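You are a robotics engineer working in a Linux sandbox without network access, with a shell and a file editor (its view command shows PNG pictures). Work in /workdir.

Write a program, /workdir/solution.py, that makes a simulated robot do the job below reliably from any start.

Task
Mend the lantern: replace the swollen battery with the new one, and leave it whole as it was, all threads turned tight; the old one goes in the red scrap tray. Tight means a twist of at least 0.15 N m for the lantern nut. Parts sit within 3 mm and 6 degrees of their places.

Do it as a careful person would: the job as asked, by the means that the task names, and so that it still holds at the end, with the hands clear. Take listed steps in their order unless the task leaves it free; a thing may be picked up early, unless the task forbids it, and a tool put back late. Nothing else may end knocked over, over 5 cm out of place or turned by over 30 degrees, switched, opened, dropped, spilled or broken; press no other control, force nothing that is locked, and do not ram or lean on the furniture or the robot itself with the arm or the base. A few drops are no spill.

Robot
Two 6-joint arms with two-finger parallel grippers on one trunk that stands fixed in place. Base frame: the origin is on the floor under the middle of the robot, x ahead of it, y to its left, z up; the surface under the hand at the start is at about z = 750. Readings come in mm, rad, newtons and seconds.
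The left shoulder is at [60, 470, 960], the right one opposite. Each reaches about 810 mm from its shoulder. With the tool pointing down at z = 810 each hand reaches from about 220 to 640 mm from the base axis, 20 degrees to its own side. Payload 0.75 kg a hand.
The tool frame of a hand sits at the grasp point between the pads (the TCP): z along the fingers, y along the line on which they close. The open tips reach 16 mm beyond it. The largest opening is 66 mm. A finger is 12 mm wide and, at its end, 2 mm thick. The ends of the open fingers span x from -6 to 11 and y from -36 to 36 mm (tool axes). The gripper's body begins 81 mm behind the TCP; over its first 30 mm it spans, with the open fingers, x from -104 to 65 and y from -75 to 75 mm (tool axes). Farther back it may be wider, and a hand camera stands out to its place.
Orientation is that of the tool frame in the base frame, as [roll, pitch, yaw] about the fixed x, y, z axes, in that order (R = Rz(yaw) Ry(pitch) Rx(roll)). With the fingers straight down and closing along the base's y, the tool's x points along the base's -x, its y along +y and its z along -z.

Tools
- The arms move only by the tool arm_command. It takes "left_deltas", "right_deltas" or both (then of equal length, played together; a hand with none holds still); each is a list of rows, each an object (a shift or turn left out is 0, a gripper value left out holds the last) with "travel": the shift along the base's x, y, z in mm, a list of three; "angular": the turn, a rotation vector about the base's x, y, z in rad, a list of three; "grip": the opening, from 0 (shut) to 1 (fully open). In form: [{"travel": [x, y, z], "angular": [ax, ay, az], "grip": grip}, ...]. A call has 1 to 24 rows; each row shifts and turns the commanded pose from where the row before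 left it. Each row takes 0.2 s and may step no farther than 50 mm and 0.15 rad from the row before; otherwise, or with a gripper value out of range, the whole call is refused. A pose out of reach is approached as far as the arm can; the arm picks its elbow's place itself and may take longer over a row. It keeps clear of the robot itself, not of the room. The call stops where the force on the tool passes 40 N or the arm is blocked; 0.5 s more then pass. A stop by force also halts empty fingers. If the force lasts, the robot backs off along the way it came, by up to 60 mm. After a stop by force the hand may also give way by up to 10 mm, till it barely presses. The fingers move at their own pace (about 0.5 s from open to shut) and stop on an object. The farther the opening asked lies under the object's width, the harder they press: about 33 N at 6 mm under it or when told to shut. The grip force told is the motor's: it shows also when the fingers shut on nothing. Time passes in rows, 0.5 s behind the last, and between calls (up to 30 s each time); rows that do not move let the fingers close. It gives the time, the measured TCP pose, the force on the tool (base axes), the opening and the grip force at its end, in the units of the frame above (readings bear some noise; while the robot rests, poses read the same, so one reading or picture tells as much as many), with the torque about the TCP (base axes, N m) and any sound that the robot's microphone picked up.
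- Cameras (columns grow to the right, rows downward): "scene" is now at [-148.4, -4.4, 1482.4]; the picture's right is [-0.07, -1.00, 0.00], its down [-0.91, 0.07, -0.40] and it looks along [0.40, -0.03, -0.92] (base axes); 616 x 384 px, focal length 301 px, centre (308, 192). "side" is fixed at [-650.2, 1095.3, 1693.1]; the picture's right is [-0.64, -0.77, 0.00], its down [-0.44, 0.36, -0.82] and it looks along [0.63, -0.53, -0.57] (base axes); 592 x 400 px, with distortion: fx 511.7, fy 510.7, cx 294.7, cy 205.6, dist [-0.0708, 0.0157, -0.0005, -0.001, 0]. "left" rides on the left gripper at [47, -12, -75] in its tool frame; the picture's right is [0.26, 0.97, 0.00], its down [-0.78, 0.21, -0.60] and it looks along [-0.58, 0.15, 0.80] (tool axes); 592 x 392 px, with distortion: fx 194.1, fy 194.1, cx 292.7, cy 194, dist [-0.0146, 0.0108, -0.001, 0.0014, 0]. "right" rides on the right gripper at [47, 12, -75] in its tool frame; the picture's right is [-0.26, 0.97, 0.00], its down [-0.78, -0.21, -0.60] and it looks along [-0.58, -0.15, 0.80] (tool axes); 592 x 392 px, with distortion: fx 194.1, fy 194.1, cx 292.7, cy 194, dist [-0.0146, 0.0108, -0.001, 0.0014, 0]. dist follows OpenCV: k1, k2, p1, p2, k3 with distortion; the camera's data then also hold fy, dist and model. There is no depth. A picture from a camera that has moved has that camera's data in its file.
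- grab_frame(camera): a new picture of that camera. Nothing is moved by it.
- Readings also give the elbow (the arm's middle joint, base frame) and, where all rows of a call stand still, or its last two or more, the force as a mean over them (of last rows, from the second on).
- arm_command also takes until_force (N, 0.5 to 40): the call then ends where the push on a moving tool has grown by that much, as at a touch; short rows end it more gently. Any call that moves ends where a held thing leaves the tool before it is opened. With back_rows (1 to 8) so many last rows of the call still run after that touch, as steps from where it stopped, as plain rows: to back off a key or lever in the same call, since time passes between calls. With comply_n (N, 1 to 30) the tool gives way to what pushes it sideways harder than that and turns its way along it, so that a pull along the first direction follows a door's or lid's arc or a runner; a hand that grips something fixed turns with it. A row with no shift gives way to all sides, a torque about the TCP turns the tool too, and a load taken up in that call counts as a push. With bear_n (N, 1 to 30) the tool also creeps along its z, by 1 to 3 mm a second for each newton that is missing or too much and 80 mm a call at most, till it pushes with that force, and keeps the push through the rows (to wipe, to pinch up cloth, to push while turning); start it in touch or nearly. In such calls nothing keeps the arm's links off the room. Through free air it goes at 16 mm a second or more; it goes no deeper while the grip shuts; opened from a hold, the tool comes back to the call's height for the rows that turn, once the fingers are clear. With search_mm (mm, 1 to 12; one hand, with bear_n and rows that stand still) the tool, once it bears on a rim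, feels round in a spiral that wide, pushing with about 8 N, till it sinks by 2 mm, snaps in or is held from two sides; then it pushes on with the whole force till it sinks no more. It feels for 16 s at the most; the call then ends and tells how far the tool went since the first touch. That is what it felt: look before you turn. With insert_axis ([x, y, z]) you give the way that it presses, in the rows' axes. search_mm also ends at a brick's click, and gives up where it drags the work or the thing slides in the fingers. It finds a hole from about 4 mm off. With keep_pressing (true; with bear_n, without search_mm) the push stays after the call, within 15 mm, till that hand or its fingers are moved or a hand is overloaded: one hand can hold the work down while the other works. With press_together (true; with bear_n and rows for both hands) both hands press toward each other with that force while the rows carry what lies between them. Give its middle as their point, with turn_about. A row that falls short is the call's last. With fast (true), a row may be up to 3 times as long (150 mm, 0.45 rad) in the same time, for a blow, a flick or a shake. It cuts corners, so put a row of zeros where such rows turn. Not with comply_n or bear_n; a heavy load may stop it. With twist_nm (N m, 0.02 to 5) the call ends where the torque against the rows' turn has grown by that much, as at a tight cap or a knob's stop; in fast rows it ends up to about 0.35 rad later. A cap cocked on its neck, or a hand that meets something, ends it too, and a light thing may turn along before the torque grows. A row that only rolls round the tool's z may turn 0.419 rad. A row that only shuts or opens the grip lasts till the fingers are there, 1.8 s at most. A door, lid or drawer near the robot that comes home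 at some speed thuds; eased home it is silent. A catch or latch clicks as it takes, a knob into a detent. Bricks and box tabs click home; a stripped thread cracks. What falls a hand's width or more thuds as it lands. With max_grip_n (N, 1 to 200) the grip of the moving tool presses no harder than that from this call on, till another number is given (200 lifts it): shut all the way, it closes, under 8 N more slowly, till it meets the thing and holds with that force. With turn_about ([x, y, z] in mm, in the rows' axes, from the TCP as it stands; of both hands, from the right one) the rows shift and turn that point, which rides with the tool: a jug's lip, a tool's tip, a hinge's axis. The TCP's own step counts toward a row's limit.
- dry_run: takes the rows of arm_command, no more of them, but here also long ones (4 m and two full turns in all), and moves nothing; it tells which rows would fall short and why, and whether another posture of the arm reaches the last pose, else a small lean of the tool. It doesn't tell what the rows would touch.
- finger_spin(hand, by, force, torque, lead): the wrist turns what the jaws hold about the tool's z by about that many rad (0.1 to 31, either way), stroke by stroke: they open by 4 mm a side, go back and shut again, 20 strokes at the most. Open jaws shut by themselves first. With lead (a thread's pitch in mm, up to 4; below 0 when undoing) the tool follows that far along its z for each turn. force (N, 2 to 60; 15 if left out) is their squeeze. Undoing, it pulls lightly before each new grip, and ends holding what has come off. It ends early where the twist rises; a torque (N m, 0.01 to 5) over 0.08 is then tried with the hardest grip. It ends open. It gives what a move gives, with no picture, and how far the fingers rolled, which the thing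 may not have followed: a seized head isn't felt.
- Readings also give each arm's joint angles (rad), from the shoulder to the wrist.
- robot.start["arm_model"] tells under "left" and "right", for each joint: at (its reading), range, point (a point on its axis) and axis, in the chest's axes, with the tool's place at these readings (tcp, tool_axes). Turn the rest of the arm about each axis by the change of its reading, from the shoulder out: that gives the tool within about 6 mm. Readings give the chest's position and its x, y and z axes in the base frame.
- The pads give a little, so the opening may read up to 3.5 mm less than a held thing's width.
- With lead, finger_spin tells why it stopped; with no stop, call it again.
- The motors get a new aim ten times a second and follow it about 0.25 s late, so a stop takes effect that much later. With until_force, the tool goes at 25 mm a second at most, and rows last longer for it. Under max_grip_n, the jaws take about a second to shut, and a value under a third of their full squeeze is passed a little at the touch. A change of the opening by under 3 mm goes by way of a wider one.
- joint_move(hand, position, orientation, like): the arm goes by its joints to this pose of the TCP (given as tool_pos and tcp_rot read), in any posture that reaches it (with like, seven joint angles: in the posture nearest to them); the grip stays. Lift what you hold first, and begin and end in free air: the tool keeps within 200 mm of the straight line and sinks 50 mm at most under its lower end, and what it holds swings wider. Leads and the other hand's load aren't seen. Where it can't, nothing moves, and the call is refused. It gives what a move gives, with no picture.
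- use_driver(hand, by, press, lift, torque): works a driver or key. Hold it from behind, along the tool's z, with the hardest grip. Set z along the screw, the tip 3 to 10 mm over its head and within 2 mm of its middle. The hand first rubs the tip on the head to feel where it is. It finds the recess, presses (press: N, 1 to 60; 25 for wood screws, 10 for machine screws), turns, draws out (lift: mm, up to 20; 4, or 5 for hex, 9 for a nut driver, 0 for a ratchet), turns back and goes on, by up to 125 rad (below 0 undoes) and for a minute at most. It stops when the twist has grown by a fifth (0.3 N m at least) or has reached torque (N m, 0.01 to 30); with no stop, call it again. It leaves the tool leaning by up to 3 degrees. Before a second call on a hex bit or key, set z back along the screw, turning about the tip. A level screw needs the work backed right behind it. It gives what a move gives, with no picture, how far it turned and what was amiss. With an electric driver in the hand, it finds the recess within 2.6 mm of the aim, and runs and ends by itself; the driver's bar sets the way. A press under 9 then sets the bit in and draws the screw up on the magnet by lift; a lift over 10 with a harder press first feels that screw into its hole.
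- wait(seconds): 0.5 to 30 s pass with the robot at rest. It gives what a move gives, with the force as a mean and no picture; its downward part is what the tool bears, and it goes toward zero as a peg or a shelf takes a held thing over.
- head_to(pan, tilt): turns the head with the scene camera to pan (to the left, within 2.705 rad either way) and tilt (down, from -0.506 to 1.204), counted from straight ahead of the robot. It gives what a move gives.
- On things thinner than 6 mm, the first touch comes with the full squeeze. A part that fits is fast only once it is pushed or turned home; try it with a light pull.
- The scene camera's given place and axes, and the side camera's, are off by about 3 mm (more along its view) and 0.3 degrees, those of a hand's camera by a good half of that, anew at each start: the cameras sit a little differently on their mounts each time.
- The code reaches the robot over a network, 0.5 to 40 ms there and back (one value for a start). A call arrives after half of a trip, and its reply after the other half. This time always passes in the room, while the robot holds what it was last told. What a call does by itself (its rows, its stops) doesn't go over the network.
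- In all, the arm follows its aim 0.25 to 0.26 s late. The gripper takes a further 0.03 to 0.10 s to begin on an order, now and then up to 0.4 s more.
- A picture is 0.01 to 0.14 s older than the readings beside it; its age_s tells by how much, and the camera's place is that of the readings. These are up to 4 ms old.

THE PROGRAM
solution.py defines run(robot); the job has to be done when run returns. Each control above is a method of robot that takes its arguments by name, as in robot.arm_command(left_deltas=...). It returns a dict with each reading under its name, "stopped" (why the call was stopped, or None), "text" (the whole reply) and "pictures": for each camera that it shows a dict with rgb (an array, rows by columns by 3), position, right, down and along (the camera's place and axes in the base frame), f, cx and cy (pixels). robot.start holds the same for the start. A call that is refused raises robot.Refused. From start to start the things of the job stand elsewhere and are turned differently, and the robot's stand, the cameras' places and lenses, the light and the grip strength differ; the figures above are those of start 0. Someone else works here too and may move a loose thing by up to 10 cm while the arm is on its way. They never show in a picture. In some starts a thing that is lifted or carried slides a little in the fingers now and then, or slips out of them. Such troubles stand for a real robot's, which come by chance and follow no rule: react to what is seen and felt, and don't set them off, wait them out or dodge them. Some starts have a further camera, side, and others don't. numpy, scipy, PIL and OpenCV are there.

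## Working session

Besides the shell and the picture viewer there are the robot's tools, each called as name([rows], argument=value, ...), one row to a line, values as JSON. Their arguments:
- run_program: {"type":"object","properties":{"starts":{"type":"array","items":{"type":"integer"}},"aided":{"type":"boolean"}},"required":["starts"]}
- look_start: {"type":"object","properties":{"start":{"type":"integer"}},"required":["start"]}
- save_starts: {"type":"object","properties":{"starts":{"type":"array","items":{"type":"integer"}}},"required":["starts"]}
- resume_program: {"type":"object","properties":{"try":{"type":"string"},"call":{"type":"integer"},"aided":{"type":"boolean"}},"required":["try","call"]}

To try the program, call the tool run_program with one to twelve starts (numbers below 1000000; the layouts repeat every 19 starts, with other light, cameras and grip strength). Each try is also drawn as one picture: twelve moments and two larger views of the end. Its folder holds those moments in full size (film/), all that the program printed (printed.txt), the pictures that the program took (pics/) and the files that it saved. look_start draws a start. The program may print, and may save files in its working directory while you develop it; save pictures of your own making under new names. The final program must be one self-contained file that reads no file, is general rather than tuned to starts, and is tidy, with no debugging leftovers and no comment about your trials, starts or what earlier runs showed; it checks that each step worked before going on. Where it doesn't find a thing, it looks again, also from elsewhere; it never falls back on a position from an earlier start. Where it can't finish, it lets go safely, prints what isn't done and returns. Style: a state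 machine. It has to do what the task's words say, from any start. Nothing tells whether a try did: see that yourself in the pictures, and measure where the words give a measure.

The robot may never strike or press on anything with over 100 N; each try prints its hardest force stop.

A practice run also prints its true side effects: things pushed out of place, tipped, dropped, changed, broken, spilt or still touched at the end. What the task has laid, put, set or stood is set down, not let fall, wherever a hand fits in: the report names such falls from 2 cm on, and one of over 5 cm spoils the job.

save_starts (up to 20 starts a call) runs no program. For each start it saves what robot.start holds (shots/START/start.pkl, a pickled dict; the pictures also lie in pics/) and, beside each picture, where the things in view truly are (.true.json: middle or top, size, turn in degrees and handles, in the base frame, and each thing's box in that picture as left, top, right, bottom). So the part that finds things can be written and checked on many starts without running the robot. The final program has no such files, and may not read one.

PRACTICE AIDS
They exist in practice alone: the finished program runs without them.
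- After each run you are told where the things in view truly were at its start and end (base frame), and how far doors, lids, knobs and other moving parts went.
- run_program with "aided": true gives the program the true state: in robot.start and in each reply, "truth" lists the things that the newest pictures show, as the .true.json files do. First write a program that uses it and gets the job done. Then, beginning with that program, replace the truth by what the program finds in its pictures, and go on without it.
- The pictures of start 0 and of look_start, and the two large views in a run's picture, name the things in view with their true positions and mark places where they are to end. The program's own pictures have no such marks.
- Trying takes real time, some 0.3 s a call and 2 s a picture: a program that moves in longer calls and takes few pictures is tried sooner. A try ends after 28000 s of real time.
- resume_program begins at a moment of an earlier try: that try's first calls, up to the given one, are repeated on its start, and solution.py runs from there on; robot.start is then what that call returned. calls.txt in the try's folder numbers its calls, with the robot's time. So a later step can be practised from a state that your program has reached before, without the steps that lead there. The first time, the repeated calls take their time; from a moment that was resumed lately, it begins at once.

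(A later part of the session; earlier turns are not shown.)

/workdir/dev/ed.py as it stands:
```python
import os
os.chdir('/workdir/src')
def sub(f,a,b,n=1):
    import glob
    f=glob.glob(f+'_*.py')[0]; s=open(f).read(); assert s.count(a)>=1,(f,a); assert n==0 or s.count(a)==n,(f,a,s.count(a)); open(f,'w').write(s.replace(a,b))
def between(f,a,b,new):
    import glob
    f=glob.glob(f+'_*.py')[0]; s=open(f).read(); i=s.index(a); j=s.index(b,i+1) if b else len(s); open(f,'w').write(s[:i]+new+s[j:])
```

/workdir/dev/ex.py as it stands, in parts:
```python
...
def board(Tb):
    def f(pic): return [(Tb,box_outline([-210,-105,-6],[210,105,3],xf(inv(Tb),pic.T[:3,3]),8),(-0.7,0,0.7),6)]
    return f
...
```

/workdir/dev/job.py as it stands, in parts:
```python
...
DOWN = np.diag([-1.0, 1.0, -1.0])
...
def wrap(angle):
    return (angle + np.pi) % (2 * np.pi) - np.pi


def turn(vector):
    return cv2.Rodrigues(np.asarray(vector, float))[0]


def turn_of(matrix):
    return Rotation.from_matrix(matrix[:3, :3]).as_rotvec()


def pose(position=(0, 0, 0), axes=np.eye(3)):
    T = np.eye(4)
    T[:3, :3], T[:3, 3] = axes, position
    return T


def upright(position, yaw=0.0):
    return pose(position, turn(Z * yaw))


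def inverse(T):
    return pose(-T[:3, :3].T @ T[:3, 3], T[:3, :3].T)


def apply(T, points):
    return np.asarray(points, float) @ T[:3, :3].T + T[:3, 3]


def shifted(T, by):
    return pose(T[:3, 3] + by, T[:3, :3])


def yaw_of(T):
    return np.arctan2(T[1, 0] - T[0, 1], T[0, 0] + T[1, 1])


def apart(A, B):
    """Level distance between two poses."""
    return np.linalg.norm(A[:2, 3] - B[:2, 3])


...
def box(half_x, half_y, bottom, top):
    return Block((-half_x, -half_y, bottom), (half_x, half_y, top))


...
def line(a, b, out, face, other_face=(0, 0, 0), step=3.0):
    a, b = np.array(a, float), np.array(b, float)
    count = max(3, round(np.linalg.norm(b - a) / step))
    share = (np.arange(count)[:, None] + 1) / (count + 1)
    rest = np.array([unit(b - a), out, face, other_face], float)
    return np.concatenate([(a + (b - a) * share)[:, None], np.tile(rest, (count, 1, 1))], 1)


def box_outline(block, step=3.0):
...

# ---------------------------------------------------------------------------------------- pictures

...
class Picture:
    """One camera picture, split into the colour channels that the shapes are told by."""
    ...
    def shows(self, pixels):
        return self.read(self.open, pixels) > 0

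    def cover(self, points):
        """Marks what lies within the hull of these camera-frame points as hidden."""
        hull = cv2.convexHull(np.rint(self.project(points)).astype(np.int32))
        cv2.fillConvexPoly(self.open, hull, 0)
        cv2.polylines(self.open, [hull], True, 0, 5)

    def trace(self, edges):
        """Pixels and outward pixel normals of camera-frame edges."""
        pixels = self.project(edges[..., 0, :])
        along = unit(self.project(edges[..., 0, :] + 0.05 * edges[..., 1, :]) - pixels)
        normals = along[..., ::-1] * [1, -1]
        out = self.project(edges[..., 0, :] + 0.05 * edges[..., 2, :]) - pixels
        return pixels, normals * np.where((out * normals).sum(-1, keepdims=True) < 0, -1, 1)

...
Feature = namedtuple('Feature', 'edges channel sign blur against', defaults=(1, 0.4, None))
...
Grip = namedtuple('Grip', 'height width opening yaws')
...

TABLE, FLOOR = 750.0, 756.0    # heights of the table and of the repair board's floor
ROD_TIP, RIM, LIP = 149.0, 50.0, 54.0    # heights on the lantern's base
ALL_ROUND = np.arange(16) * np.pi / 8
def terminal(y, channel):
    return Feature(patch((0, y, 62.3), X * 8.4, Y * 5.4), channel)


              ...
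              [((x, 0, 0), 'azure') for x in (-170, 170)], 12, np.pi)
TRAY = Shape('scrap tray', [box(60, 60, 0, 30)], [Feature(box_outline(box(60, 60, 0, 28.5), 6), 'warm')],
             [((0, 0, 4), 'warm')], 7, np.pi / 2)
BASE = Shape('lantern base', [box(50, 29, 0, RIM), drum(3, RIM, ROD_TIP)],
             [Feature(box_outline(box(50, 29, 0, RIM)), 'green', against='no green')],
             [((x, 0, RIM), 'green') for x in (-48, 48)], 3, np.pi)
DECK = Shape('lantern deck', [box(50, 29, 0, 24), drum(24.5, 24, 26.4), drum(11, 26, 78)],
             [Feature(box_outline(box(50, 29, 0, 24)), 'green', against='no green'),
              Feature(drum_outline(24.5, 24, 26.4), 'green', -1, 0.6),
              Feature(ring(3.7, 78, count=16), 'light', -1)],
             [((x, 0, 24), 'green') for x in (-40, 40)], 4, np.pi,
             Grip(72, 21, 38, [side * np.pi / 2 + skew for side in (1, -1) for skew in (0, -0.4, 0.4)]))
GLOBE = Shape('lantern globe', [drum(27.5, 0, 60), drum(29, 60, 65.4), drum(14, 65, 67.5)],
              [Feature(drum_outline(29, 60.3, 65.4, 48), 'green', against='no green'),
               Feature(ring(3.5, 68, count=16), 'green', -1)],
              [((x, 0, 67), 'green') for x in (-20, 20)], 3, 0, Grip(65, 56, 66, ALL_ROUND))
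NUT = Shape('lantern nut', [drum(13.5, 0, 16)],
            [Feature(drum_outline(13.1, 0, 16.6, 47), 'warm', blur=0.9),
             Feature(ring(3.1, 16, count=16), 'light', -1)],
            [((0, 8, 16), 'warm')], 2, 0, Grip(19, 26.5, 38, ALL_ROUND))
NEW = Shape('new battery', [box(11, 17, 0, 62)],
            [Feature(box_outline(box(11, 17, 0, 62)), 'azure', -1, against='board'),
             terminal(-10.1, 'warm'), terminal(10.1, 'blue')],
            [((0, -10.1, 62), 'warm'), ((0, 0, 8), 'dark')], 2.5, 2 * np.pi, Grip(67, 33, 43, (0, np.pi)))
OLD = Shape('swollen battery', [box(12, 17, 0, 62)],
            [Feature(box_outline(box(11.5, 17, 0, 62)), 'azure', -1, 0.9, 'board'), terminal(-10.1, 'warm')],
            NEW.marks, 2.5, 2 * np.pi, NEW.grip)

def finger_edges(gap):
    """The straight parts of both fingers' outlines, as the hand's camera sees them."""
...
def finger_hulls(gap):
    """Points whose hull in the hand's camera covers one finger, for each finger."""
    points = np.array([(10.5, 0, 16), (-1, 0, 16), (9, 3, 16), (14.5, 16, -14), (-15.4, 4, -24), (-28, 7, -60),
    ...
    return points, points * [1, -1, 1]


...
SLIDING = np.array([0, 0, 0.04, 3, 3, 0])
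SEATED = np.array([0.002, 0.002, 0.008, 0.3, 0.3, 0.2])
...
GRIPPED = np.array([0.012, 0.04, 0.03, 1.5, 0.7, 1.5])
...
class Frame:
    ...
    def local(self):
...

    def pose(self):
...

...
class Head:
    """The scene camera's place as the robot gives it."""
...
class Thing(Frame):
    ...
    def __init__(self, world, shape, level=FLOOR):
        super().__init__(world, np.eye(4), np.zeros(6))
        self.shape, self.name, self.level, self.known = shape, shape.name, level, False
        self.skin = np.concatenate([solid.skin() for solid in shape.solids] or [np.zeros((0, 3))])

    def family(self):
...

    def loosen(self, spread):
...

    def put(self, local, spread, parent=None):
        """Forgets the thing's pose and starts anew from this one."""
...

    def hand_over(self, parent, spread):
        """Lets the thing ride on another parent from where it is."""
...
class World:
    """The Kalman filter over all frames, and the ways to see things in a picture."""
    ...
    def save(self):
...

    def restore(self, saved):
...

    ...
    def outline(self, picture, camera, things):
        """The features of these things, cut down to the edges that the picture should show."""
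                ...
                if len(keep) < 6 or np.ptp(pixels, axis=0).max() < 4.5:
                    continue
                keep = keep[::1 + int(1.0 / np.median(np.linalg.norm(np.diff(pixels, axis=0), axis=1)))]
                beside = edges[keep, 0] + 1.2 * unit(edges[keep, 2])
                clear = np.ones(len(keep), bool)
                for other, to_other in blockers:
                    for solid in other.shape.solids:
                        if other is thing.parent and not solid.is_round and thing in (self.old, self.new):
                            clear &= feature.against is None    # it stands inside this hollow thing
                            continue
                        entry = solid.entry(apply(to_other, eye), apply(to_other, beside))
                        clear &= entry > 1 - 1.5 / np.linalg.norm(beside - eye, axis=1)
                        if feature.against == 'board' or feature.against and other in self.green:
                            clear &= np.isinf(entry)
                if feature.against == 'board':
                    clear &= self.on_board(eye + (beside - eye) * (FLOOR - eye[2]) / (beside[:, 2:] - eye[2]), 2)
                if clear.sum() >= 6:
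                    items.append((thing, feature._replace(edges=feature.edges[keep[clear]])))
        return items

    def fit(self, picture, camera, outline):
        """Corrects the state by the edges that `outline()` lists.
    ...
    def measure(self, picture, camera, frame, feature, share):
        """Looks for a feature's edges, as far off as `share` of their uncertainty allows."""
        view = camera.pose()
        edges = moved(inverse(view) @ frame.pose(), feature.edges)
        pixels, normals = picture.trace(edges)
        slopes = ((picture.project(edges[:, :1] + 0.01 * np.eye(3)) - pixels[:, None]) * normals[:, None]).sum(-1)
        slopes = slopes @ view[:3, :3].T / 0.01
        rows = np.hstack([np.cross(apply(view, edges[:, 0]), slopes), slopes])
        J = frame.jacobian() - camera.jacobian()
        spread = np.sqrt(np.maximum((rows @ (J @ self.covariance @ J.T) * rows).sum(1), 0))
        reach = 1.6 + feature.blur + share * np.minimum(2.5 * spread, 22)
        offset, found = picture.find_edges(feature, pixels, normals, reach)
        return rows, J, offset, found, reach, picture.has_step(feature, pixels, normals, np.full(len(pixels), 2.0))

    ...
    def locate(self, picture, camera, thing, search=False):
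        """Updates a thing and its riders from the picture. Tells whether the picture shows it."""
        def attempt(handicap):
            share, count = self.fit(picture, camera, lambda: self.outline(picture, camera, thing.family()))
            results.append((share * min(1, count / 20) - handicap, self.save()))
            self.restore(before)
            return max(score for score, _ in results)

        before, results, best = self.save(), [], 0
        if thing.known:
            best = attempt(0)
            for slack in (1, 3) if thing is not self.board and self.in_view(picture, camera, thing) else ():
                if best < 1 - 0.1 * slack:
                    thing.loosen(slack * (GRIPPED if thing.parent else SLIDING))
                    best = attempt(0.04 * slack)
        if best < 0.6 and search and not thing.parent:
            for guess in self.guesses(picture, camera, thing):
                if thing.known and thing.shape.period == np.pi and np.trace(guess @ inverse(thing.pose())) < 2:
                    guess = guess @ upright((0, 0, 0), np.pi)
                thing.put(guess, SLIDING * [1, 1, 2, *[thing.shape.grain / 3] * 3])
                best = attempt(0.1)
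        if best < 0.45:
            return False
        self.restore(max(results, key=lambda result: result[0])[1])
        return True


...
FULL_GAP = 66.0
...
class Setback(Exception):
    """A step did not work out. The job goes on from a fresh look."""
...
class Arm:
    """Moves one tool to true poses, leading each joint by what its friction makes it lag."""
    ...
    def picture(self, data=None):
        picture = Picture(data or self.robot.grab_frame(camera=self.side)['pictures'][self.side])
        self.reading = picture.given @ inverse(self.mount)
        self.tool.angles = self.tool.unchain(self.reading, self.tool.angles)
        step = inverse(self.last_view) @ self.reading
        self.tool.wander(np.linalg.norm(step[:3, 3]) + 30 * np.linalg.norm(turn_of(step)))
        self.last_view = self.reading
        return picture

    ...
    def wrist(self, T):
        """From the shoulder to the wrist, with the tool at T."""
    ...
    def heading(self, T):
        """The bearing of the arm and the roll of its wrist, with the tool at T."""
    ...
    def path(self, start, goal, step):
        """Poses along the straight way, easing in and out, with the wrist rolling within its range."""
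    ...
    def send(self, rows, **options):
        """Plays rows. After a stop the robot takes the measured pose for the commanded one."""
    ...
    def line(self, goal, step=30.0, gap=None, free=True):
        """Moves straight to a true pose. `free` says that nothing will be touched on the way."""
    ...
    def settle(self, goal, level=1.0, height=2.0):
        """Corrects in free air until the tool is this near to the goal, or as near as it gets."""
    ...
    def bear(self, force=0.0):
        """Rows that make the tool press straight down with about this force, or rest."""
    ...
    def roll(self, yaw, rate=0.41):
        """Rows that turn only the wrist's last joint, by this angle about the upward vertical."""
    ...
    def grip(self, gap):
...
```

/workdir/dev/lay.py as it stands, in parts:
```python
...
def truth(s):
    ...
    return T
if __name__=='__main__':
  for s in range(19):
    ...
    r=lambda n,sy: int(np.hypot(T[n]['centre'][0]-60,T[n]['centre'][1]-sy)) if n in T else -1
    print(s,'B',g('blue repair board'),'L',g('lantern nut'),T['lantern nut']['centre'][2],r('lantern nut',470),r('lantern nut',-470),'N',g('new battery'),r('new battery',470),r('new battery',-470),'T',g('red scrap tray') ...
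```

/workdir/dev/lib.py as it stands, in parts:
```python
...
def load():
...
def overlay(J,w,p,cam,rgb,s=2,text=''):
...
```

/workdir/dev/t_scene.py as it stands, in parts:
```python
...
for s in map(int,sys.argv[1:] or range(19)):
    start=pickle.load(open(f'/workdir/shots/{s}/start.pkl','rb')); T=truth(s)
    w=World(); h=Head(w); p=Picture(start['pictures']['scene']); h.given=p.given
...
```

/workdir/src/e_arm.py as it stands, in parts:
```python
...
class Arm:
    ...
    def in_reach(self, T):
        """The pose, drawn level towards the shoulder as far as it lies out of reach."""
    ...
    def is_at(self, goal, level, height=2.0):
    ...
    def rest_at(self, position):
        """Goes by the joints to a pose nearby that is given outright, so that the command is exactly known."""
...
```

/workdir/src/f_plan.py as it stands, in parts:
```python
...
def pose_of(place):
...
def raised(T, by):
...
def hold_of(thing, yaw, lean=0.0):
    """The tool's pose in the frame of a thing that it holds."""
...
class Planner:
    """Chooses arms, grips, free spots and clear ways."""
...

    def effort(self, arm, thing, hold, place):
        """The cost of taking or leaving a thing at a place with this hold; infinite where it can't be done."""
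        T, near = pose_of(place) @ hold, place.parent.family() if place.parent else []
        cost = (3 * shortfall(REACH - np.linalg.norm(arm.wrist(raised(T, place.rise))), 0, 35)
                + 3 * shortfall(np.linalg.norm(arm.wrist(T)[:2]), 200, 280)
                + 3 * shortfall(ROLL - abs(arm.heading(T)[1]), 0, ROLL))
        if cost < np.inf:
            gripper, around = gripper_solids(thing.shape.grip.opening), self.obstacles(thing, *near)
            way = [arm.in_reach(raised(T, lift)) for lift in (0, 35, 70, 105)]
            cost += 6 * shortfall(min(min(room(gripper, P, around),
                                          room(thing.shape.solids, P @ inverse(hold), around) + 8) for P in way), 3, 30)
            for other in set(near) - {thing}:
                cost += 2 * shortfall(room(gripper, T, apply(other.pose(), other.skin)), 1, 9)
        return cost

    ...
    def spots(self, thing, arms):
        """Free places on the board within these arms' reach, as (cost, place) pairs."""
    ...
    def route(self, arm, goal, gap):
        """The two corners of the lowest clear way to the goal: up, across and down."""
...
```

```bash
cd /workdir; cat > src/g_hands.py <<'E'


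# ---------------------------------------------------------------------------------------- handling

PARKS = dict(left=(300.0, 430.0, 1100.0), right=(300.0, -430.0, 1100.0))
GAZES = ((0.1, 0.95), (0.4, 0.85), (-0.3, 1.05))    # the head's pan and tilt
NEAR = 40.0    # how far above a grip the hand takes its last look
NUDGES = [(0, 0), (0, 0), (1, 0), (-1, 0), (0, 1), (0, -1), (1.5, 1.5), (-1.5, -1.5), (1.5, -1.5), (-1.5, 1.5)]


class Hands:
    """Looking, going, taking and putting down, each with its own check."""

    def __init__(self, robot):
        self.robot, self.world = robot, World()
        self.head = Head(self.world)
        self.arms = self.left, self.right = [Arm(robot, self.world, side) for side in PARKS]
        self.planner = Planner(self.world, self.arms)
        self.seats = {}

    def holder(self, thing):
        return next((arm for arm in self.arms if arm.load is thing), None)

    def study(self, picture, camera, wanted):
        """Updates everything that the picture shows. Returns what was seen."""
        world, seen = self.world, []
        wanted = [thing.parent if thing.parent in world.things else thing for thing in wanted if thing]
        for thing in world.things:
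            if thing.parent not in world.things and (thing.known or thing in wanted) and (world.board.known or not seen):
                if world.locate(picture, camera, thing, thing in wanted):
                    seen += thing.family()
        return seen

    def look(self, arm, *wanted):
        picture, world = arm.picture(), self.world
        if arm.views <= 3 and arm.gap > FULL_GAP - 2:
            world.fit(picture, arm.camera, lambda: [(arm.tool, Feature(finger_edges(arm.gap), 'light', -1))])
        for hull in finger_hulls(arm.gap):
            picture.cover(apply(inverse(arm.camera.local()), hull))
        if arm.load:
            arm.load.loosen(GRIPPED / 3)
        self.view = picture, arm.camera
        return self.study(picture, arm.camera, wanted)

    def gaze(self, pan, tilt, *wanted):
        self.robot.head_to(pan=pan, tilt=tilt)
        picture = Picture(self.robot.grab_frame(camera='scene')['pictures']['scene'])
        self.head.given = picture.given
        self.view = picture, self.head.camera
        return self.study(picture, self.head.camera, wanted)

    def find(self, *things):
        """Looks with the head, then with the hands from several sides, until all these things are seen."""
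        missing = list(things)
        for pan, tilt in GAZES:
            if missing:
                for arm in self.arms:
                    self.park(arm)
                seen = self.gaze(pan, tilt, *missing)
                missing = [thing for thing in missing if thing not in seen]
        for arm, side, yaw in ((self.left, 60, 0), (self.right, -90, 0), (self.left, 110, -1.2), (self.right, -150, 1.2)):
            if missing and self.world.board.known and not arm.load:
                seen = self.overview(arm, side, yaw, *missing)
                missing = [thing for thing in missing if thing not in seen]
        if missing:
            raise Setback('not found: ' + ', '.join(thing.name for thing in missing))

    def overview(self, arm, side, yaw, *wanted):
        """Looks at the board from high above."""
        goal = pose(self.world.board.pose()[:3, 3] + (-50, side, 270), turn(Z * yaw) @ DOWN)
        self.cross(arm, arm.in_reach(goal), FULL_GAP)
        arm.line(arm.in_reach(goal))
        return self.look(arm, self.world.board, *wanted)

    def park(self, arm):
        if not arm.parked:
            here, goal = arm.pose(), pose(PARKS[arm.side], DOWN)
            arm.line(raised(here, max(0, goal[2, 3] - here[2, 3])))
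            arm.line(goal, 40)
            arm.rest_at(PARKS[arm.side])

    def cross(self, arm, goal, gap=None):
        """Goes up and across until it is over the goal, with the other arm out of the way."""
        self.park(self.left if arm is self.right else self.right)
        up, over = self.planner.route(arm, goal, gap or arm.gap)
        if up[2, 3] > arm.pose()[2, 3] + 3:
            arm.line(raised(arm.pose(), up[2, 3] - arm.pose()[2, 3]), 20, free=False)
        arm.line(over, gap=gap)

    def follow(self, arm, goal, wanted, must_see=True):
        """Looks again and returns the goal, unless it has changed too much to just follow it."""
        before = goal()
        if wanted not in self.look(arm, wanted) + [None] and must_see:
            wanted.doubtful = True
            raise Setback(f'the {wanted.name} is not where it was')
        if apart(before, goal()) > 18 or np.linalg.norm(turn_of(before @ inverse(goal()))) > 0.35:
            raise Setback('the goal has moved')
        return goal()

    def travel(self, arm, goal, wanted, gap=None):
        self.cross(arm, goal(), gap)
        if not arm.is_at(goal(), 8, 15):
            arm.line(self.follow(arm, goal, wanted, must_see=False))

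    def align(self, arm, goal, wanted, level):
        """Looks and corrects until the tool is this near to the goal."""
        for _ in range(4):
            aim = self.follow(arm, goal, wanted)
            was_near = arm.is_at(aim, 4 * level, 6)
            arm.settle(aim, level)
            if was_near:
                return

    def lower(self, arm, goal, start, end):
        """Goes down in short stages until the end, or until it is held up. Returns its height over the goal."""
        for lift in np.linspace(start, end, int((start - end) / 7) + 2)[1:]:
            arm.line(raised(goal, lift), 4, free=False)
            height = arm.pose()[2, 3] - goal[2, 3]
            if height > lift + 4.5:
                break
        return height

    def reach_round(self, arm, thing, hold):
        """Brings the open fingers round a thing."""
        def goal(lift=0.0):
            return raised(thing.pose() @ hold, lift)

        self.travel(arm, lambda: goal(NEAR), thing, thing.shape.grip.opening)
        self.align(arm, lambda: goal(NEAR), thing, 1.5)
        arm.line(goal(22), 10)
        if self.lower(arm, goal(), 22, 0) > 4.5:
            raise Setback(f'the fingers were held up over the {thing.name}')
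        self.align(arm, goal, thing, 1.0)

    def close_on(self, arm, thing):
        arm.grip(0)
        if abs(arm.gap - thing.shape.grip.width) > 4:
            thing.doubtful = True
            raise Setback(f'the fingers closed to {arm.gap} mm on the {thing.name}')
        if thing.parent:
            thing.parent.loosen(SLIDING / 3)

    def take(self, arm, thing, hold):
        rise = self.place_of(thing).rise
        self.reach_round(arm, thing, hold)
        self.close_on(arm, thing)
        self.lift(arm, thing, rise)

    def lift(self, arm, thing, rise):
        parent = thing.parent
        thing.hand_over(arm.tool, GRIPPED)
        arm.load = thing
        arm.line(raised(arm.pose(), rise), 8, free=False)
        if parent:
            parent.loosen(SLIDING / 2)
        if thing not in self.look(arm) or abs(arm.gap - thing.shape.grip.width) > 4:
            raise Setback(f'the {thing.name} is not well in hand')

    def place_of(self, thing):
        return Place(thing.local(), thing.parent, self.seats[thing].rise if thing.parent is self.world.base else 20)

    def seat(self, arm, place, depth=4.0):
        """Lowers the load until it rests on its place. Where it is held up, it lifts and tries anew."""
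        thing, lift, level = arm.load, place.rise, 0.6 if place.parent is self.world.base else 2.5

        def goal(lift=0.0, nudge=(0, 0)):
            return shifted(pose_of(place), (*nudge, lift)) @ inverse(thing.local())

        self.travel(arm, lambda: goal(lift), place.parent)
        for nudge in NUDGES:
            self.align(arm, lambda: goal(lift, nudge), place.parent, level)
            if self.planner.effort(arm, thing, inverse(thing.local()), place, slack=8) == np.inf:
                raise Setback(f'the place for the {thing.name} is no longer free')
            self.lower(arm, goal(0, nudge), lift, -depth)
            if place.parent:
                place.parent.loosen(SLIDING / 3)
            self.look(arm, place.parent)
            height = thing.pose()[2, 3] - pose_of(place)[2, 3]
            if height < 2.5:
                return
            lift = min(height + 6, place.rise)
            arm.line(raised(arm.pose(), lift - height), 4, free=False)
        raise Setback(f'the {thing.name} does not go into its place')

    def let_go(self, arm, place):
        thing, here = arm.load, arm.load.pose()
        arm.send(arm.bear())
        arm.grip(thing.shape.grip.opening)
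        arm.load = None
        if place.parent is self.world.base:
            thing.put(place.local, SEATED * 3, place.parent)
        else:
            here = upright((*here[:2, 3], pose_of(place)[2, 3]), yaw_of(here))
            thing.put(inverse(place.parent.pose()) @ here if place.parent else here, SLIDING / 2, place.parent)

    def put_down(self, arm, place):
        thing = arm.load
        self.seat(arm, place)
        self.let_go(arm, place)
        arm.line(raised(arm.pose(), NEAR), 10, free=False)
        if thing not in self.look(arm, thing):
            thing.doubtful = True
            raise Setback(f'the {thing.name} is not where it was put')

    def carry(self, thing, places, next_arm=None):
        """Takes a thing to one of the places that `places()` offers. Tells whether any could be reached."""
        if not self.holder(thing):
            move = self.planner.move(thing, self.place_of(thing), places(), next_arm)
            if not move:
                return False
            self.take(move.arm, thing, move.hold)
        move = self.planner.move(thing, None, places(), next_arm)
        if move:
            self.put_down(move.arm, move.place)
        return bool(move)

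    def set_aside(self, thing, next_arm=None):
        """Stands a thing on a free spot of the board; with `next_arm`, where that arm can take it."""
        arms = [self.holder(thing) or self.left, next_arm]
        if not self.carry(thing, lambda: self.planner.spots(thing, self.arms if next_arm else arms), next_arm):
            raise Setback(f'no arm can bring the {thing.name} to a free spot')

    def deliver(self, thing, places):
        """Takes a thing to one of these places, by way of a spot on the board where one grip can't do it."""
        for _ in range(3):
            if self.carry(thing, places):
                return
            there = pose_of(places()[0][1])
            self.set_aside(thing, min(self.arms, key=lambda arm: apart(pose(arm.tool.shoulder), there)))
        raise Setback(f'no arm can bring the {thing.name} to its place')
E
cat > src/h_job.py <<'E'


# ----------------------------------------------------------------------------------------- the job

PITCH = 1.0
NUT_SEAT = 142.0    # the height of the tight nut's foot on the base
SETBACKS = 6    # for each state


class Job(Hands):
    """The state machine. Each state checks its own result and returns the next one."""

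    def __init__(self, robot):
        super().__init__(robot)
        world = self.world
        for thing, height, free in ((world.deck, RIM, ROD_TIP), (world.globe, 74.0, ROD_TIP), (world.nut, NUT_SEAT, ROD_TIP)):
            self.seats[thing] = Place(upright(Z * height), world.base, free + 7 - height)
            thing.put(upright(Z * height), SEATED, world.base)
        self.turned = 0.0

    def run(self, state=None):
        state, setbacks, shaken = state or self.survey, Counter(), False
        while state:
            try:
                if shaken:
                    self.recover()
                shaken, state = False, state()
            except (Setback, self.robot.Refused) as setback:
                print(f'{state.__name__}: {setback}')
                shaken = True
                setbacks[state.__name__] += 1
                if setbacks[state.__name__] > SETBACKS:
                    return self.give_up(state)
        print('The lantern is mended.')

    def recover(self):
        """Frees the hands, finds out what they still hold and looks for what has gone astray."""
        for arm in self.arms:
            if not arm.parked:
                arm.send(arm.bear())
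                thing = arm.load
                if thing and abs(arm.gap - thing.shape.grip.width) > 4:
                    arm.load, thing.doubtful = None, True
                    thing.put(upright((*thing.pose()[:2, 3], FLOOR), yaw_of(thing.pose())), SLIDING)
                if not arm.load:
                    arm.grip(min(arm.gap + 12, FULL_GAP))
                    arm.line(raised(arm.pose(), max(0, FLOOR + 200 - arm.pose()[2, 3])), 15, free=False)
        doubtful = [thing for thing in self.world.things if thing.doubtful]
        self.find(*doubtful)
        for thing in doubtful:
            thing.doubtful = False

    def give_up(self, state):
        print(f'Not done: {state.__name__} and what follows it.')

    def seats_for(self, thing):
        seat = self.seats[thing]
        yaws = [0] if thing.shape.period else ALL_ROUND
        return [(0, seat._replace(local=seat.local @ upright((0, 0, 0), yaw))) for yaw in yaws]

    # States

    def survey(self):
        world = self.world
        for arm in (self.right, self.left):
            self.park(arm)
        self.find(world.board, world.tray, world.base)
        if world.new not in self.overview(self.left, 60, 0, world.base, world.new):
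            self.find(world.new)
        return self.unscrew_nut

    def unscrew_nut(self):
        world = self.world
        nut, base = world.nut, world.base
        if nut.parent is base:
            arm, low, high = self.wrench()
            self.reach_round(arm, nut, hold_of(nut, low - yaw_of(nut.pose())))
            while True:
                self.close_on(arm, nut)
                self.stroke(arm, high - low, 10)
                if self.turned > 5 * 2 * np.pi and not self.nut_holds(arm):
                    break
                if self.turned > 12 * 2 * np.pi:
                    raise Setback('the nut does not come off')
                self.regrip(arm, low)
        self.set_aside(nut)
        return self.remove_globe

    def remove_globe(self):
        self.set_aside(self.world.globe)
        return self.remove_deck

    def remove_deck(self):
        self.set_aside(self.world.deck)
        return self.find_old_battery

    def find_old_battery(self):
        """Notes how the old battery stands in the base, which is how the new one has to stand."""
        world = self.world
        arm = next(arm for arm in self.arms if not arm.parked)
        self.travel(arm, lambda: arm.in_reach(pose(world.base.pose()[:3, 3] + (-25, 0, 190), DOWN)), world.base, FULL_GAP)
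        self.look(arm, world.base)
        scores = []
        for x in (-27, 27):
            for yaw in (0, np.pi):
                saved = world.save()
                world.old.put(upright((x, 0, 5), yaw), SEATED * 3, world.base)
                scores.append((world.fit(*self.view, lambda: world.outline(*self.view, [world.old]))[0], x, yaw))
                world.restore(saved)
        score, x, yaw = max(scores)
        if score < 0.5:
            raise Setback('the old battery is not to be seen')
        self.seats[world.old] = self.seats[world.new] = Place(upright((x, 0, 5), yaw), world.base, LIP + 3)
        world.old.put(upright((x, 0, 5), yaw), SEATED * 3, world.base)
        return self.scrap_old_battery

    def scrap_old_battery(self):
        world = self.world
        places = [(np.hypot(x, y) / 20, Place(upright((x, y, 4), yaw), world.tray, 40))
                  for x in (0, -18, 18) for y in (0, -18, 18) for yaw in ALL_ROUND]
        self.deliver(world.old, lambda: places)
        return self.fit_new_battery

    def fit_new_battery(self):
        self.deliver(self.world.new, lambda: self.seats_for(self.world.new))
        return self.fit_deck

    def fit_deck(self):
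        self.deliver(self.world.deck, lambda: self.seats_for(self.world.deck))
        return self.fit_globe

    def fit_globe(self):
        self.deliver(self.world.globe, lambda: self.seats_for(self.world.globe))
        return self.start_nut

    def start_nut(self):
        return None

    # The nut

    def wrench(self):
        """The arm that can turn the nut, and the yaws between which it can."""
        top = self.world.base.pose()[:3, 3] + Z * (ROD_TIP + NUT.grip.height + 3)
        arm = min(self.arms, key=lambda arm: np.linalg.norm(arm.wrist(pose(top, DOWN))))
        sweep = self.planner.sweep(arm, top - Z * 10)
        if np.linalg.norm(arm.wrist(pose(top, DOWN))) > REACH + 3 or not sweep:
            raise Setback('no arm can turn the nut')
        return arm, *sweep

    def stroke(self, arm, angle, force, rate=0.41, **options):
        """Turns the gripped nut while pressing on it, which keeps the lantern from turning along."""
        nut, before = self.world.nut, arm.tool.angles[5]
        arm.send(arm.bear(force) + [dict(travel=[0, 0, 0])] + arm.roll(angle, rate), **options)
        angle = np.copysign(arm.tool.angles[5] - before, angle)
        self.turned += angle
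        if nut.parent is self.world.base:
            nut.put(raised(nut.local(), PITCH * angle / (2 * np.pi)), SEATED * [1, 1, 0, 1, 1, 2], nut.parent)
        self.world.base.loosen(SLIDING / 3)
        stopped = arm.stopped
        arm.send(arm.bear())
        return stopped

    def regrip(self, arm, yaw):
        nut = self.world.nut
        arm.grip(NUT.grip.opening)
        arm.send(arm.roll(yaw - sum(arm.heading(arm.pose()))))
        self.align(arm, lambda: pose(nut.pose()[:3, 3] + Z * NUT.grip.height, turn(Z * yaw) @ DOWN), nut, 1.0)

    def nut_holds(self, arm):
        """Lifts the gripped nut a little and tells whether the lantern comes along. If so, sets it down again."""
        nut, base = self.world.nut, self.world.base
        start, seat, stand = arm.pose(), nut.local(), base.pose()
        nut.hand_over(arm.tool, GRIPPED / 2)
        arm.load = nut
        arm.line(raised(start, 9), 4, free=False)
        risen = arm.pose()[2, 3] - start[2, 3]
        base.put(raised(stand, risen / 2), [0.02, 0.02, 0.03, 1.5, 1.5, 5])
        self.look(arm)
        holds = base.pose()[2, 3] - FLOOR > risen / 2
        base.put(stand, SLIDING / 2)
        if holds:
            self.lower(arm, start, risen, -2)
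            arm.send(arm.bear())
            arm.load = None
            nut.put(seat, SEATED * 2, base)
        return holds


def run(robot):
    Job(robot).run()
E
cd dev; python - <<'E'
from ed import *
sub('d',"        self.shape, self.name, self.level, self.known = shape, shape.name, level, False\n","        self.shape, self.name, self.level, self.known, self.doubtful = shape, shape.name, level, False, False\n")
sub('d',"if best < 0.6 and search","if best < 0.72 and search")
sub('d',"""                if thing.known and thing.shape.period == np.pi and np.trace(guess @ inverse(thing.pose())) < 2:
                    guess = guess @ upright((0, 0, 0), np.pi)
""","""                if thing.known:    # of the yaws that look alike, the nearest to the last one
                    period, change = thing.shape.period or 1e-6, yaw_of(thing.pose()) - yaw_of(guess)
                    guess = guess @ upright((0, 0, 0), period * round(change / period))
""")
sub('d',"np.minimum(2.5 * spread, 22)","np.minimum(2.5 * spread, 30)")
sub('d',"clear &= feature.against is None    # it stands inside this hollow thing","clear &= feature.against in (None, other.name)    # it stands inside this hollow thing")
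sub('d',"""                if feature.against == 'board':
""","""                if feature.against == TRAY.name:
                    clear &= thing.parent is self.tray
                if feature.against == 'board':
""")
sub('c',"""0.9, 'board'), terminal(-10.1, 'warm')],""","""0.9, 'board'),
             Feature(box_outline(box(11.5, 17, 0, 62)), 'warm', -1, 0.9, TRAY.name), terminal(-10.1, 'warm')],""")
sub('d',"if feature.against == 'board' or feature.against and other in self.green:","if feature.against == 'board' or feature.against == 'no green' and other in self.green:")
sub('c',"Grip(19, 26.5","Grip(18.5, 26.5")
sub('f',"def effort(self, arm, thing, hold, place):","def effort(self, arm, thing, hold, place, slack=0.0):")
sub('f',"raised(T, place.rise))), 0, 35)","raised(T, place.rise))), -slack, 35)")
sub('f',"for P in way), 3, 30)","for P in way),\n                                  3 - slack, 30)")
sub('f',"other.skin)), 1, 9)","other.skin)), 1 - slack, 9)")
sub('f',"ROLL - abs(arm.heading(T)[1]), 0, ROLL)","ROLL - abs(arm.heading(T)[1]), -slack / 50, ROLL)")
E
cat > hooks.py <<'E'
"""development hooks: logging, overlays, checkpoints"""
import pickle,os,sys,time,traceback,io
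import numpy as np, cv2
from lib import overlay
np.set_printoptions(linewidth=200,suppress=True,precision=1)
class Proxy:
    def __init__(s,robot,n=0,log=None): s._r=robot; s.n=n; s.start=robot.start; s.Refused=robot.Refused; s.truth={}; s.t=0; s.rgb=None; s.last=None; s.f=log
    def __getattr__(s,k):
        f=getattr(s._r,k)
        def call(**kw):
            s.n+=1; r=f(**kw); s.t=r.get('time',s.t)
            if k=='grab_frame':
                s.truth={t['name']:t for t in r.get('truth',[])}; s.rgb=r['pictures'][kw['camera']]['rgb']; s.pic=r['pictures'][kw['camera']]
            else: s.last=r
            if r.get('stopped') or r.get('sound'): print(f'   #{s.n} {k} STOP/SOUND',r.get('stopped'),r.get('sound'),file=s.f,flush=True)
            return r
        return call
def install(J,robot,resume=None,first=None,verbose=True,images=True):
    shapes={n:getattr(J,n) for n in 'BOARD TRAY BASE DECK GLOBE NUT NEW OLD'.split()}
    log=open('log.txt','w'); px=Proxy(robot,log=log)
    def say(*a): print(f'#{px.n} t{px.t:.0f}',*a,file=log,flush=True)
    class P(pickle.Pickler):
        def persistent_id(s,o):
            if o is px: return 'robot'
            for n,v in shapes.items():
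                if o is v: return n
    class U(pickle.Unpickler):
        def persistent_load(s,i): return px if i=='robot' else shapes[i]
        def find_class(s,m,n): return getattr(J,n) if hasattr(J,n) and m in('job','solution','__main__',J.__name__) else super().find_class(m,n)
    def desc(T): return f"{T[:3,3]} y{np.degrees(J.yaw_of(T)):.1f} t{np.degrees(np.arccos(min(1,abs(T[2,2])))):.1f}"
    def tell(job,things):
        out=[]
        for t in things:
            tr=px.truth.get({'repair board':'blue repair board','scrap tray':'red scrap tray'}.get(t.name,t.name)); T=t.pose()
            if not tr or 'centre' not in tr: out.append(t.name.split()[-1][:5]+'?'); continue
            h=dict(base=74.5,deck=39,globe=34,nut=8,battery=32,board=-1.5,tray=15)[t.name.split()[-1]]
            per=t.shape.period; d=np.degrees(J.wrap((J.yaw_of(T)-np.radians(tr['yaw']))*2*np.pi/per)*per/2/np.pi) if per else 0
            out.append(f"{t.name.split()[-1][:5] if 'batt' not in t.name else t.name[:3]}{J.apply(T,[0,0,h])-tr['centre']}{d:.0f}"+(f" tilt{tr['tilt']}/{np.degrees(np.arccos(min(1,T[2,2]))):.0f}" if tr['tilt'] or T[2,2]<.9995 else ''))
        return ' '.join(out)
    def wrap_(cls,name,after):
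        f=getattr(cls,name)
        def g(s,*a,**k):
            t0=time.process_time(); r=f(s,*a,**k); after(s,r,time.process_time()-t0,*a,**k); return r
        g.__name__=name; setattr(cls,name,g)
    def seen(job,r,dt,*a,**k):
        arm=a[0] if isinstance(a[0],J.Arm) else None
        say('  look',arm.side[0]+' '+desc(arm.pose()@J.pose(axes=J.DOWN))+f' g{arm.gap}' if arm else 'head',f'{dt:.1f}s |',tell(job,r))
        if images:
            os.makedirs('ov',exist_ok=True); cv2.imwrite(f'ov/{px.n:04d}.jpg',overlay(J,job.world,*job.view,px.rgb,2,f'{px.n}')[...,::-1],[1,88])
    wrap_(J.Hands,'look',seen); wrap_(J.Hands,'gaze',seen)
    def lined(arm,r,dt,goal,*a,**k):
        T=arm.pose()
        if verbose: say('    line',arm.side[0],goal[:3,3],'err',T[:3,3]-goal[:3,3],(J.turn_of(T@J.inverse(goal))*1000).round(),'F',px.last[arm.side+'_force'])
    wrap_(J.Arm,'line',lined)
    wrap_(J.Arm,'grip',lambda arm,r,dt,g: say('    grip',g,'->',arm.gap))
    wrap_(J.Planner,'move',lambda s,r,dt,th,*a,**k: say('  plan',th.name,r and (r.arm.side,f'lean {np.arcsin(-r.hold[2,0]):.2f}',desc(J.pose_of(r.place))),f'{dt:.1f}s'))
    wrap_(J.Hands,'lower',lambda s,r,dt,arm,g,a,b: say(f'  lower {a:.1f}..{b:.1f} -> {r:.1f}'))
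    wrap_(J.Job,'stroke',lambda s,r,dt,arm,*a,**k: say('  stroke',np.round(a,2).tolist(),k,f'turns {s.turned/6.283:.2f} nutz {(J.inverse(s.world.base.pose())@s.world.nut.pose())[2,3]:.1f} yaw {np.degrees(J.yaw_of(s.world.base.pose())):.1f}',r))
    wrap_(J.Job,'nut_holds',lambda s,r,dt,*a: say('  nut_holds',r))
    import inspect,re
    src=inspect.getsource(J.Job) if J.__name__=='job' else None
    states=re.findall(r'return self\.(\w+)\n',src)+['survey'] if src else []
    for name in set(states):
        def mk(name,f):
            def g(s):
                say('STATE',name); v=s.__dict__.pop('view',None)
                with open(f'ck_{px.n:04d}_{name}.pkl','wb') as o: P(o).dump((px.n,name,s))
                s.view=v
                try: return f(s)
                except Exception as e: say('SETBACK',name,repr(e)); raise
            g.__name__=name; return g
        if callable(getattr(J.Job,name,None)): setattr(J.Job,name,mk(name,getattr(J.Job,name)))
    px.say=say; px.desc=desc
    if resume:
        px.n,name,job=U(open(resume,'rb')).load(); return job,getattr(job,first or name),px
    return J.Job(px),None,px
E
cat > mk.py <<'E'
import sys
from lib import *
load()
extra=sys.argv[1] if len(sys.argv)>1 else ''
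open('/workdir/solution.py','w').write(f'''import sys
sys.path.insert(0,'/workdir/dev')
import job as J, hooks
def run(robot):
    job,state,px=hooks.install(J,robot,{extra})
    job.run(state)
''')
E
python mk.py; cat > t_plan.py <<'E'
from lib import *
J=load(); from job import *
import time
from lay import truth
np.set_printoptions(linewidth=200,suppress=True,precision=0)
for s in map(int,sys.argv[1:] or range(19)):
    class Rb: start=pickle.load(open(f'/workdir/shots/{s}/start.pkl','rb'))
    T=truth(s); j=Job(Rb); w=j.world; P=j.planner
    h=j.head; p=Picture(Rb.start['pictures']['scene']); h.given=p.given
    for t in (w.board,w.tray): w.locate(p,h.camera,t,True)
    for t,n in ((w.base,'lantern nut'),(w.new,'new battery')): t.put(upright((*T[n]['centre'][:2],756),np.radians(T[n]['yaw'])),SLIDING)
    j.right.parked=True
    out=[]; t0=time.time()
    def carry(thing,places,next_arm=None):
        m=P.move(thing,j.place_of(thing),places(),next_arm)
        if not m: return False
        thing.put(m.place.local,SEATED,m.place.parent); out.append(f"{thing.name.split()[-1][:3] if 'batt' not in thing.name else thing.name[:3]}:{m.arm.side[0]}{np.arcsin(-m.hold[2,0]):.1f}"+(f"{pose_of(m.place)[:2,3]}" if not m.place.parent else '>'))
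        for a in j.arms: a.parked=a is not m.arm
        return True
    j.carry=carry
    try:
        a,lo,hi=j.wrench(); out.append(f'sweep {hi-lo:.1f}')
        for t in (w.nut,w.globe,w.deck): j.set_aside(t)
        j.seats[w.old]=j.seats[w.new]=Place(upright((-27,0,5)),w.base,LIP+3); w.old.put(upright((-27,0,5)),SEATED,w.base)
        j.scrap_old_battery(); j.fit_new_battery(); j.fit_deck(); j.fit_globe()
    except Setback as e: out.append('FAIL '+str(e))
    print(s,*out,f'{time.time()-t0:.0f}s',flush=True)
E
OMP_NUM_THREADS=1 timeout 550 python t_plan.py
```

```text
0 sweep 5.3 nut:l-0.0[367. 293.] glo:l-0.0[384. 129.] dec:l-0.0[292. 323.] swo:l0.4> new:l-0.0> dec:l-0.0> glo:l-0.0> 5s
1 sweep 5.3 nut:l-0.0[334. 188.] glo:l-0.0[273. -42.] dec:l0.2[365. -66.] swo:l0.4[ 264. -133.] swo:r-0.0> new:l-0.0> dec:l0.2> glo:l-0.0> 33s
2 sweep 5.3 nut:l-0.0[266. 262.] glo:l-0.0[339. 297.] FAIL no arm can bring the lantern deck to a free spot 3s
3 sweep 3.5 nut:l-0.0[401.  61.] glo:l0.4[401. 151.] dec:l0.4[446. -14.] swo:l-0.0[386.  16.] swo:r-0.0> FAIL no arm can bring the new battery to a free spot 5s
4 sweep 5.3 nut:l-0.0[424. 151.] glo:l-0.0[426.  76.] dec:r0.4[384. -45.] swo:l-0.0[294. -48.] swo:r-0.0> new:r-0.0[294. -48.] new:l-0.0> dec:r0.4> glo:l-0.0> 30s
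5 sweep 4.3 nut:l-0.0[273.  48.] glo:l-0.0[345.  -2.] FAIL no arm can bring the lantern deck to a free spot 12s
6 sweep 5.3 nut:l-0.0[401. 157.] glo:l-0.0[326. 173.] dec:r0.2[369. -82.] swo:l0.2[445.   7.] swo:r0.4> new:l-0.0> dec:r0.2> glo:l-0.0> 9s
7 sweep 5.3 nut:l-0.0[409. 262.] glo:l-0.0[483. 141.] dec:l-0.0[392.   7.] swo:l-0.0[452.  52.] swo:r0.4> new:l0.4> dec:l-0.0> glo:l-0.0> 15s
8 sweep 3.5 nut:l-0.0[379. 119.] glo:l-0.0[287. 161.] dec:l-0.0[323.  42.] FAIL no arm can bring the swollen battery to a free spot 1s
9 sweep 5.3 nut:l-0.0[487. 120.] glo:r0.4[367. -29.] dec:r0.4[457. -60.] swo:l-0.0[352. 121.] swo:r0.4> new:r-0.0[ 352. -119.] new:r-0.0[ 352. -119.] new:r-0.0[ 352. -119.] FAIL no arm can bring the new battery to its place 48s
10 sweep 5.3 nut:l-0.0[395. 154.] glo:l-0.0[289. 181.] FAIL no arm can bring the lantern deck to a free spot 2s
11 sweep 5.3 nut:l-0.0[393. 248.] glo:l-0.0[303. 242.] FAIL no arm can bring the lantern deck to a free spot 1s
12 sweep 5.3 nut:l-0.0[438. 258.] glo:l0.2[421. 199.] FAIL no arm can bring the lantern deck to a free spot 1s
13 sweep 5.3 nut:l-0.0[370. 217.] glo:l-0.0[280. 217.] FAIL no arm can bring the lantern deck to a free spot 3s
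14 sweep 5.3 nut:l-0.0[470. 189.] glo:l0.4[409. 161.] FAIL no arm can bring the lantern deck to a free spot 23s
15 sweep 5.3 nut:l-0.0[429. 241.] glo:l-0.0[324. 255.] FAIL no arm can bring the lantern deck to a free spot 2s
16 sweep 5.3 nut:l-0.0[401. 105.] glo:l-0.0[267. -46.] FAIL no arm can bring the lantern deck to a free spot 28s
17 sweep 5.3 nut:l-0.0[416. 133.] glo:l-0.0[327. 117.] FAIL no arm can bring the lantern deck to a free spot 1s
18 sweep 5.3 nut:l-0.0[389. 279.] glo:l-0.0[284. 292.] dec:l-0.0[364.  24.] swo:l-0.0[260. -23.] swo:r-0.0> new:l-0.0> dec:l-0.0> glo:l-0.0> 9s
```

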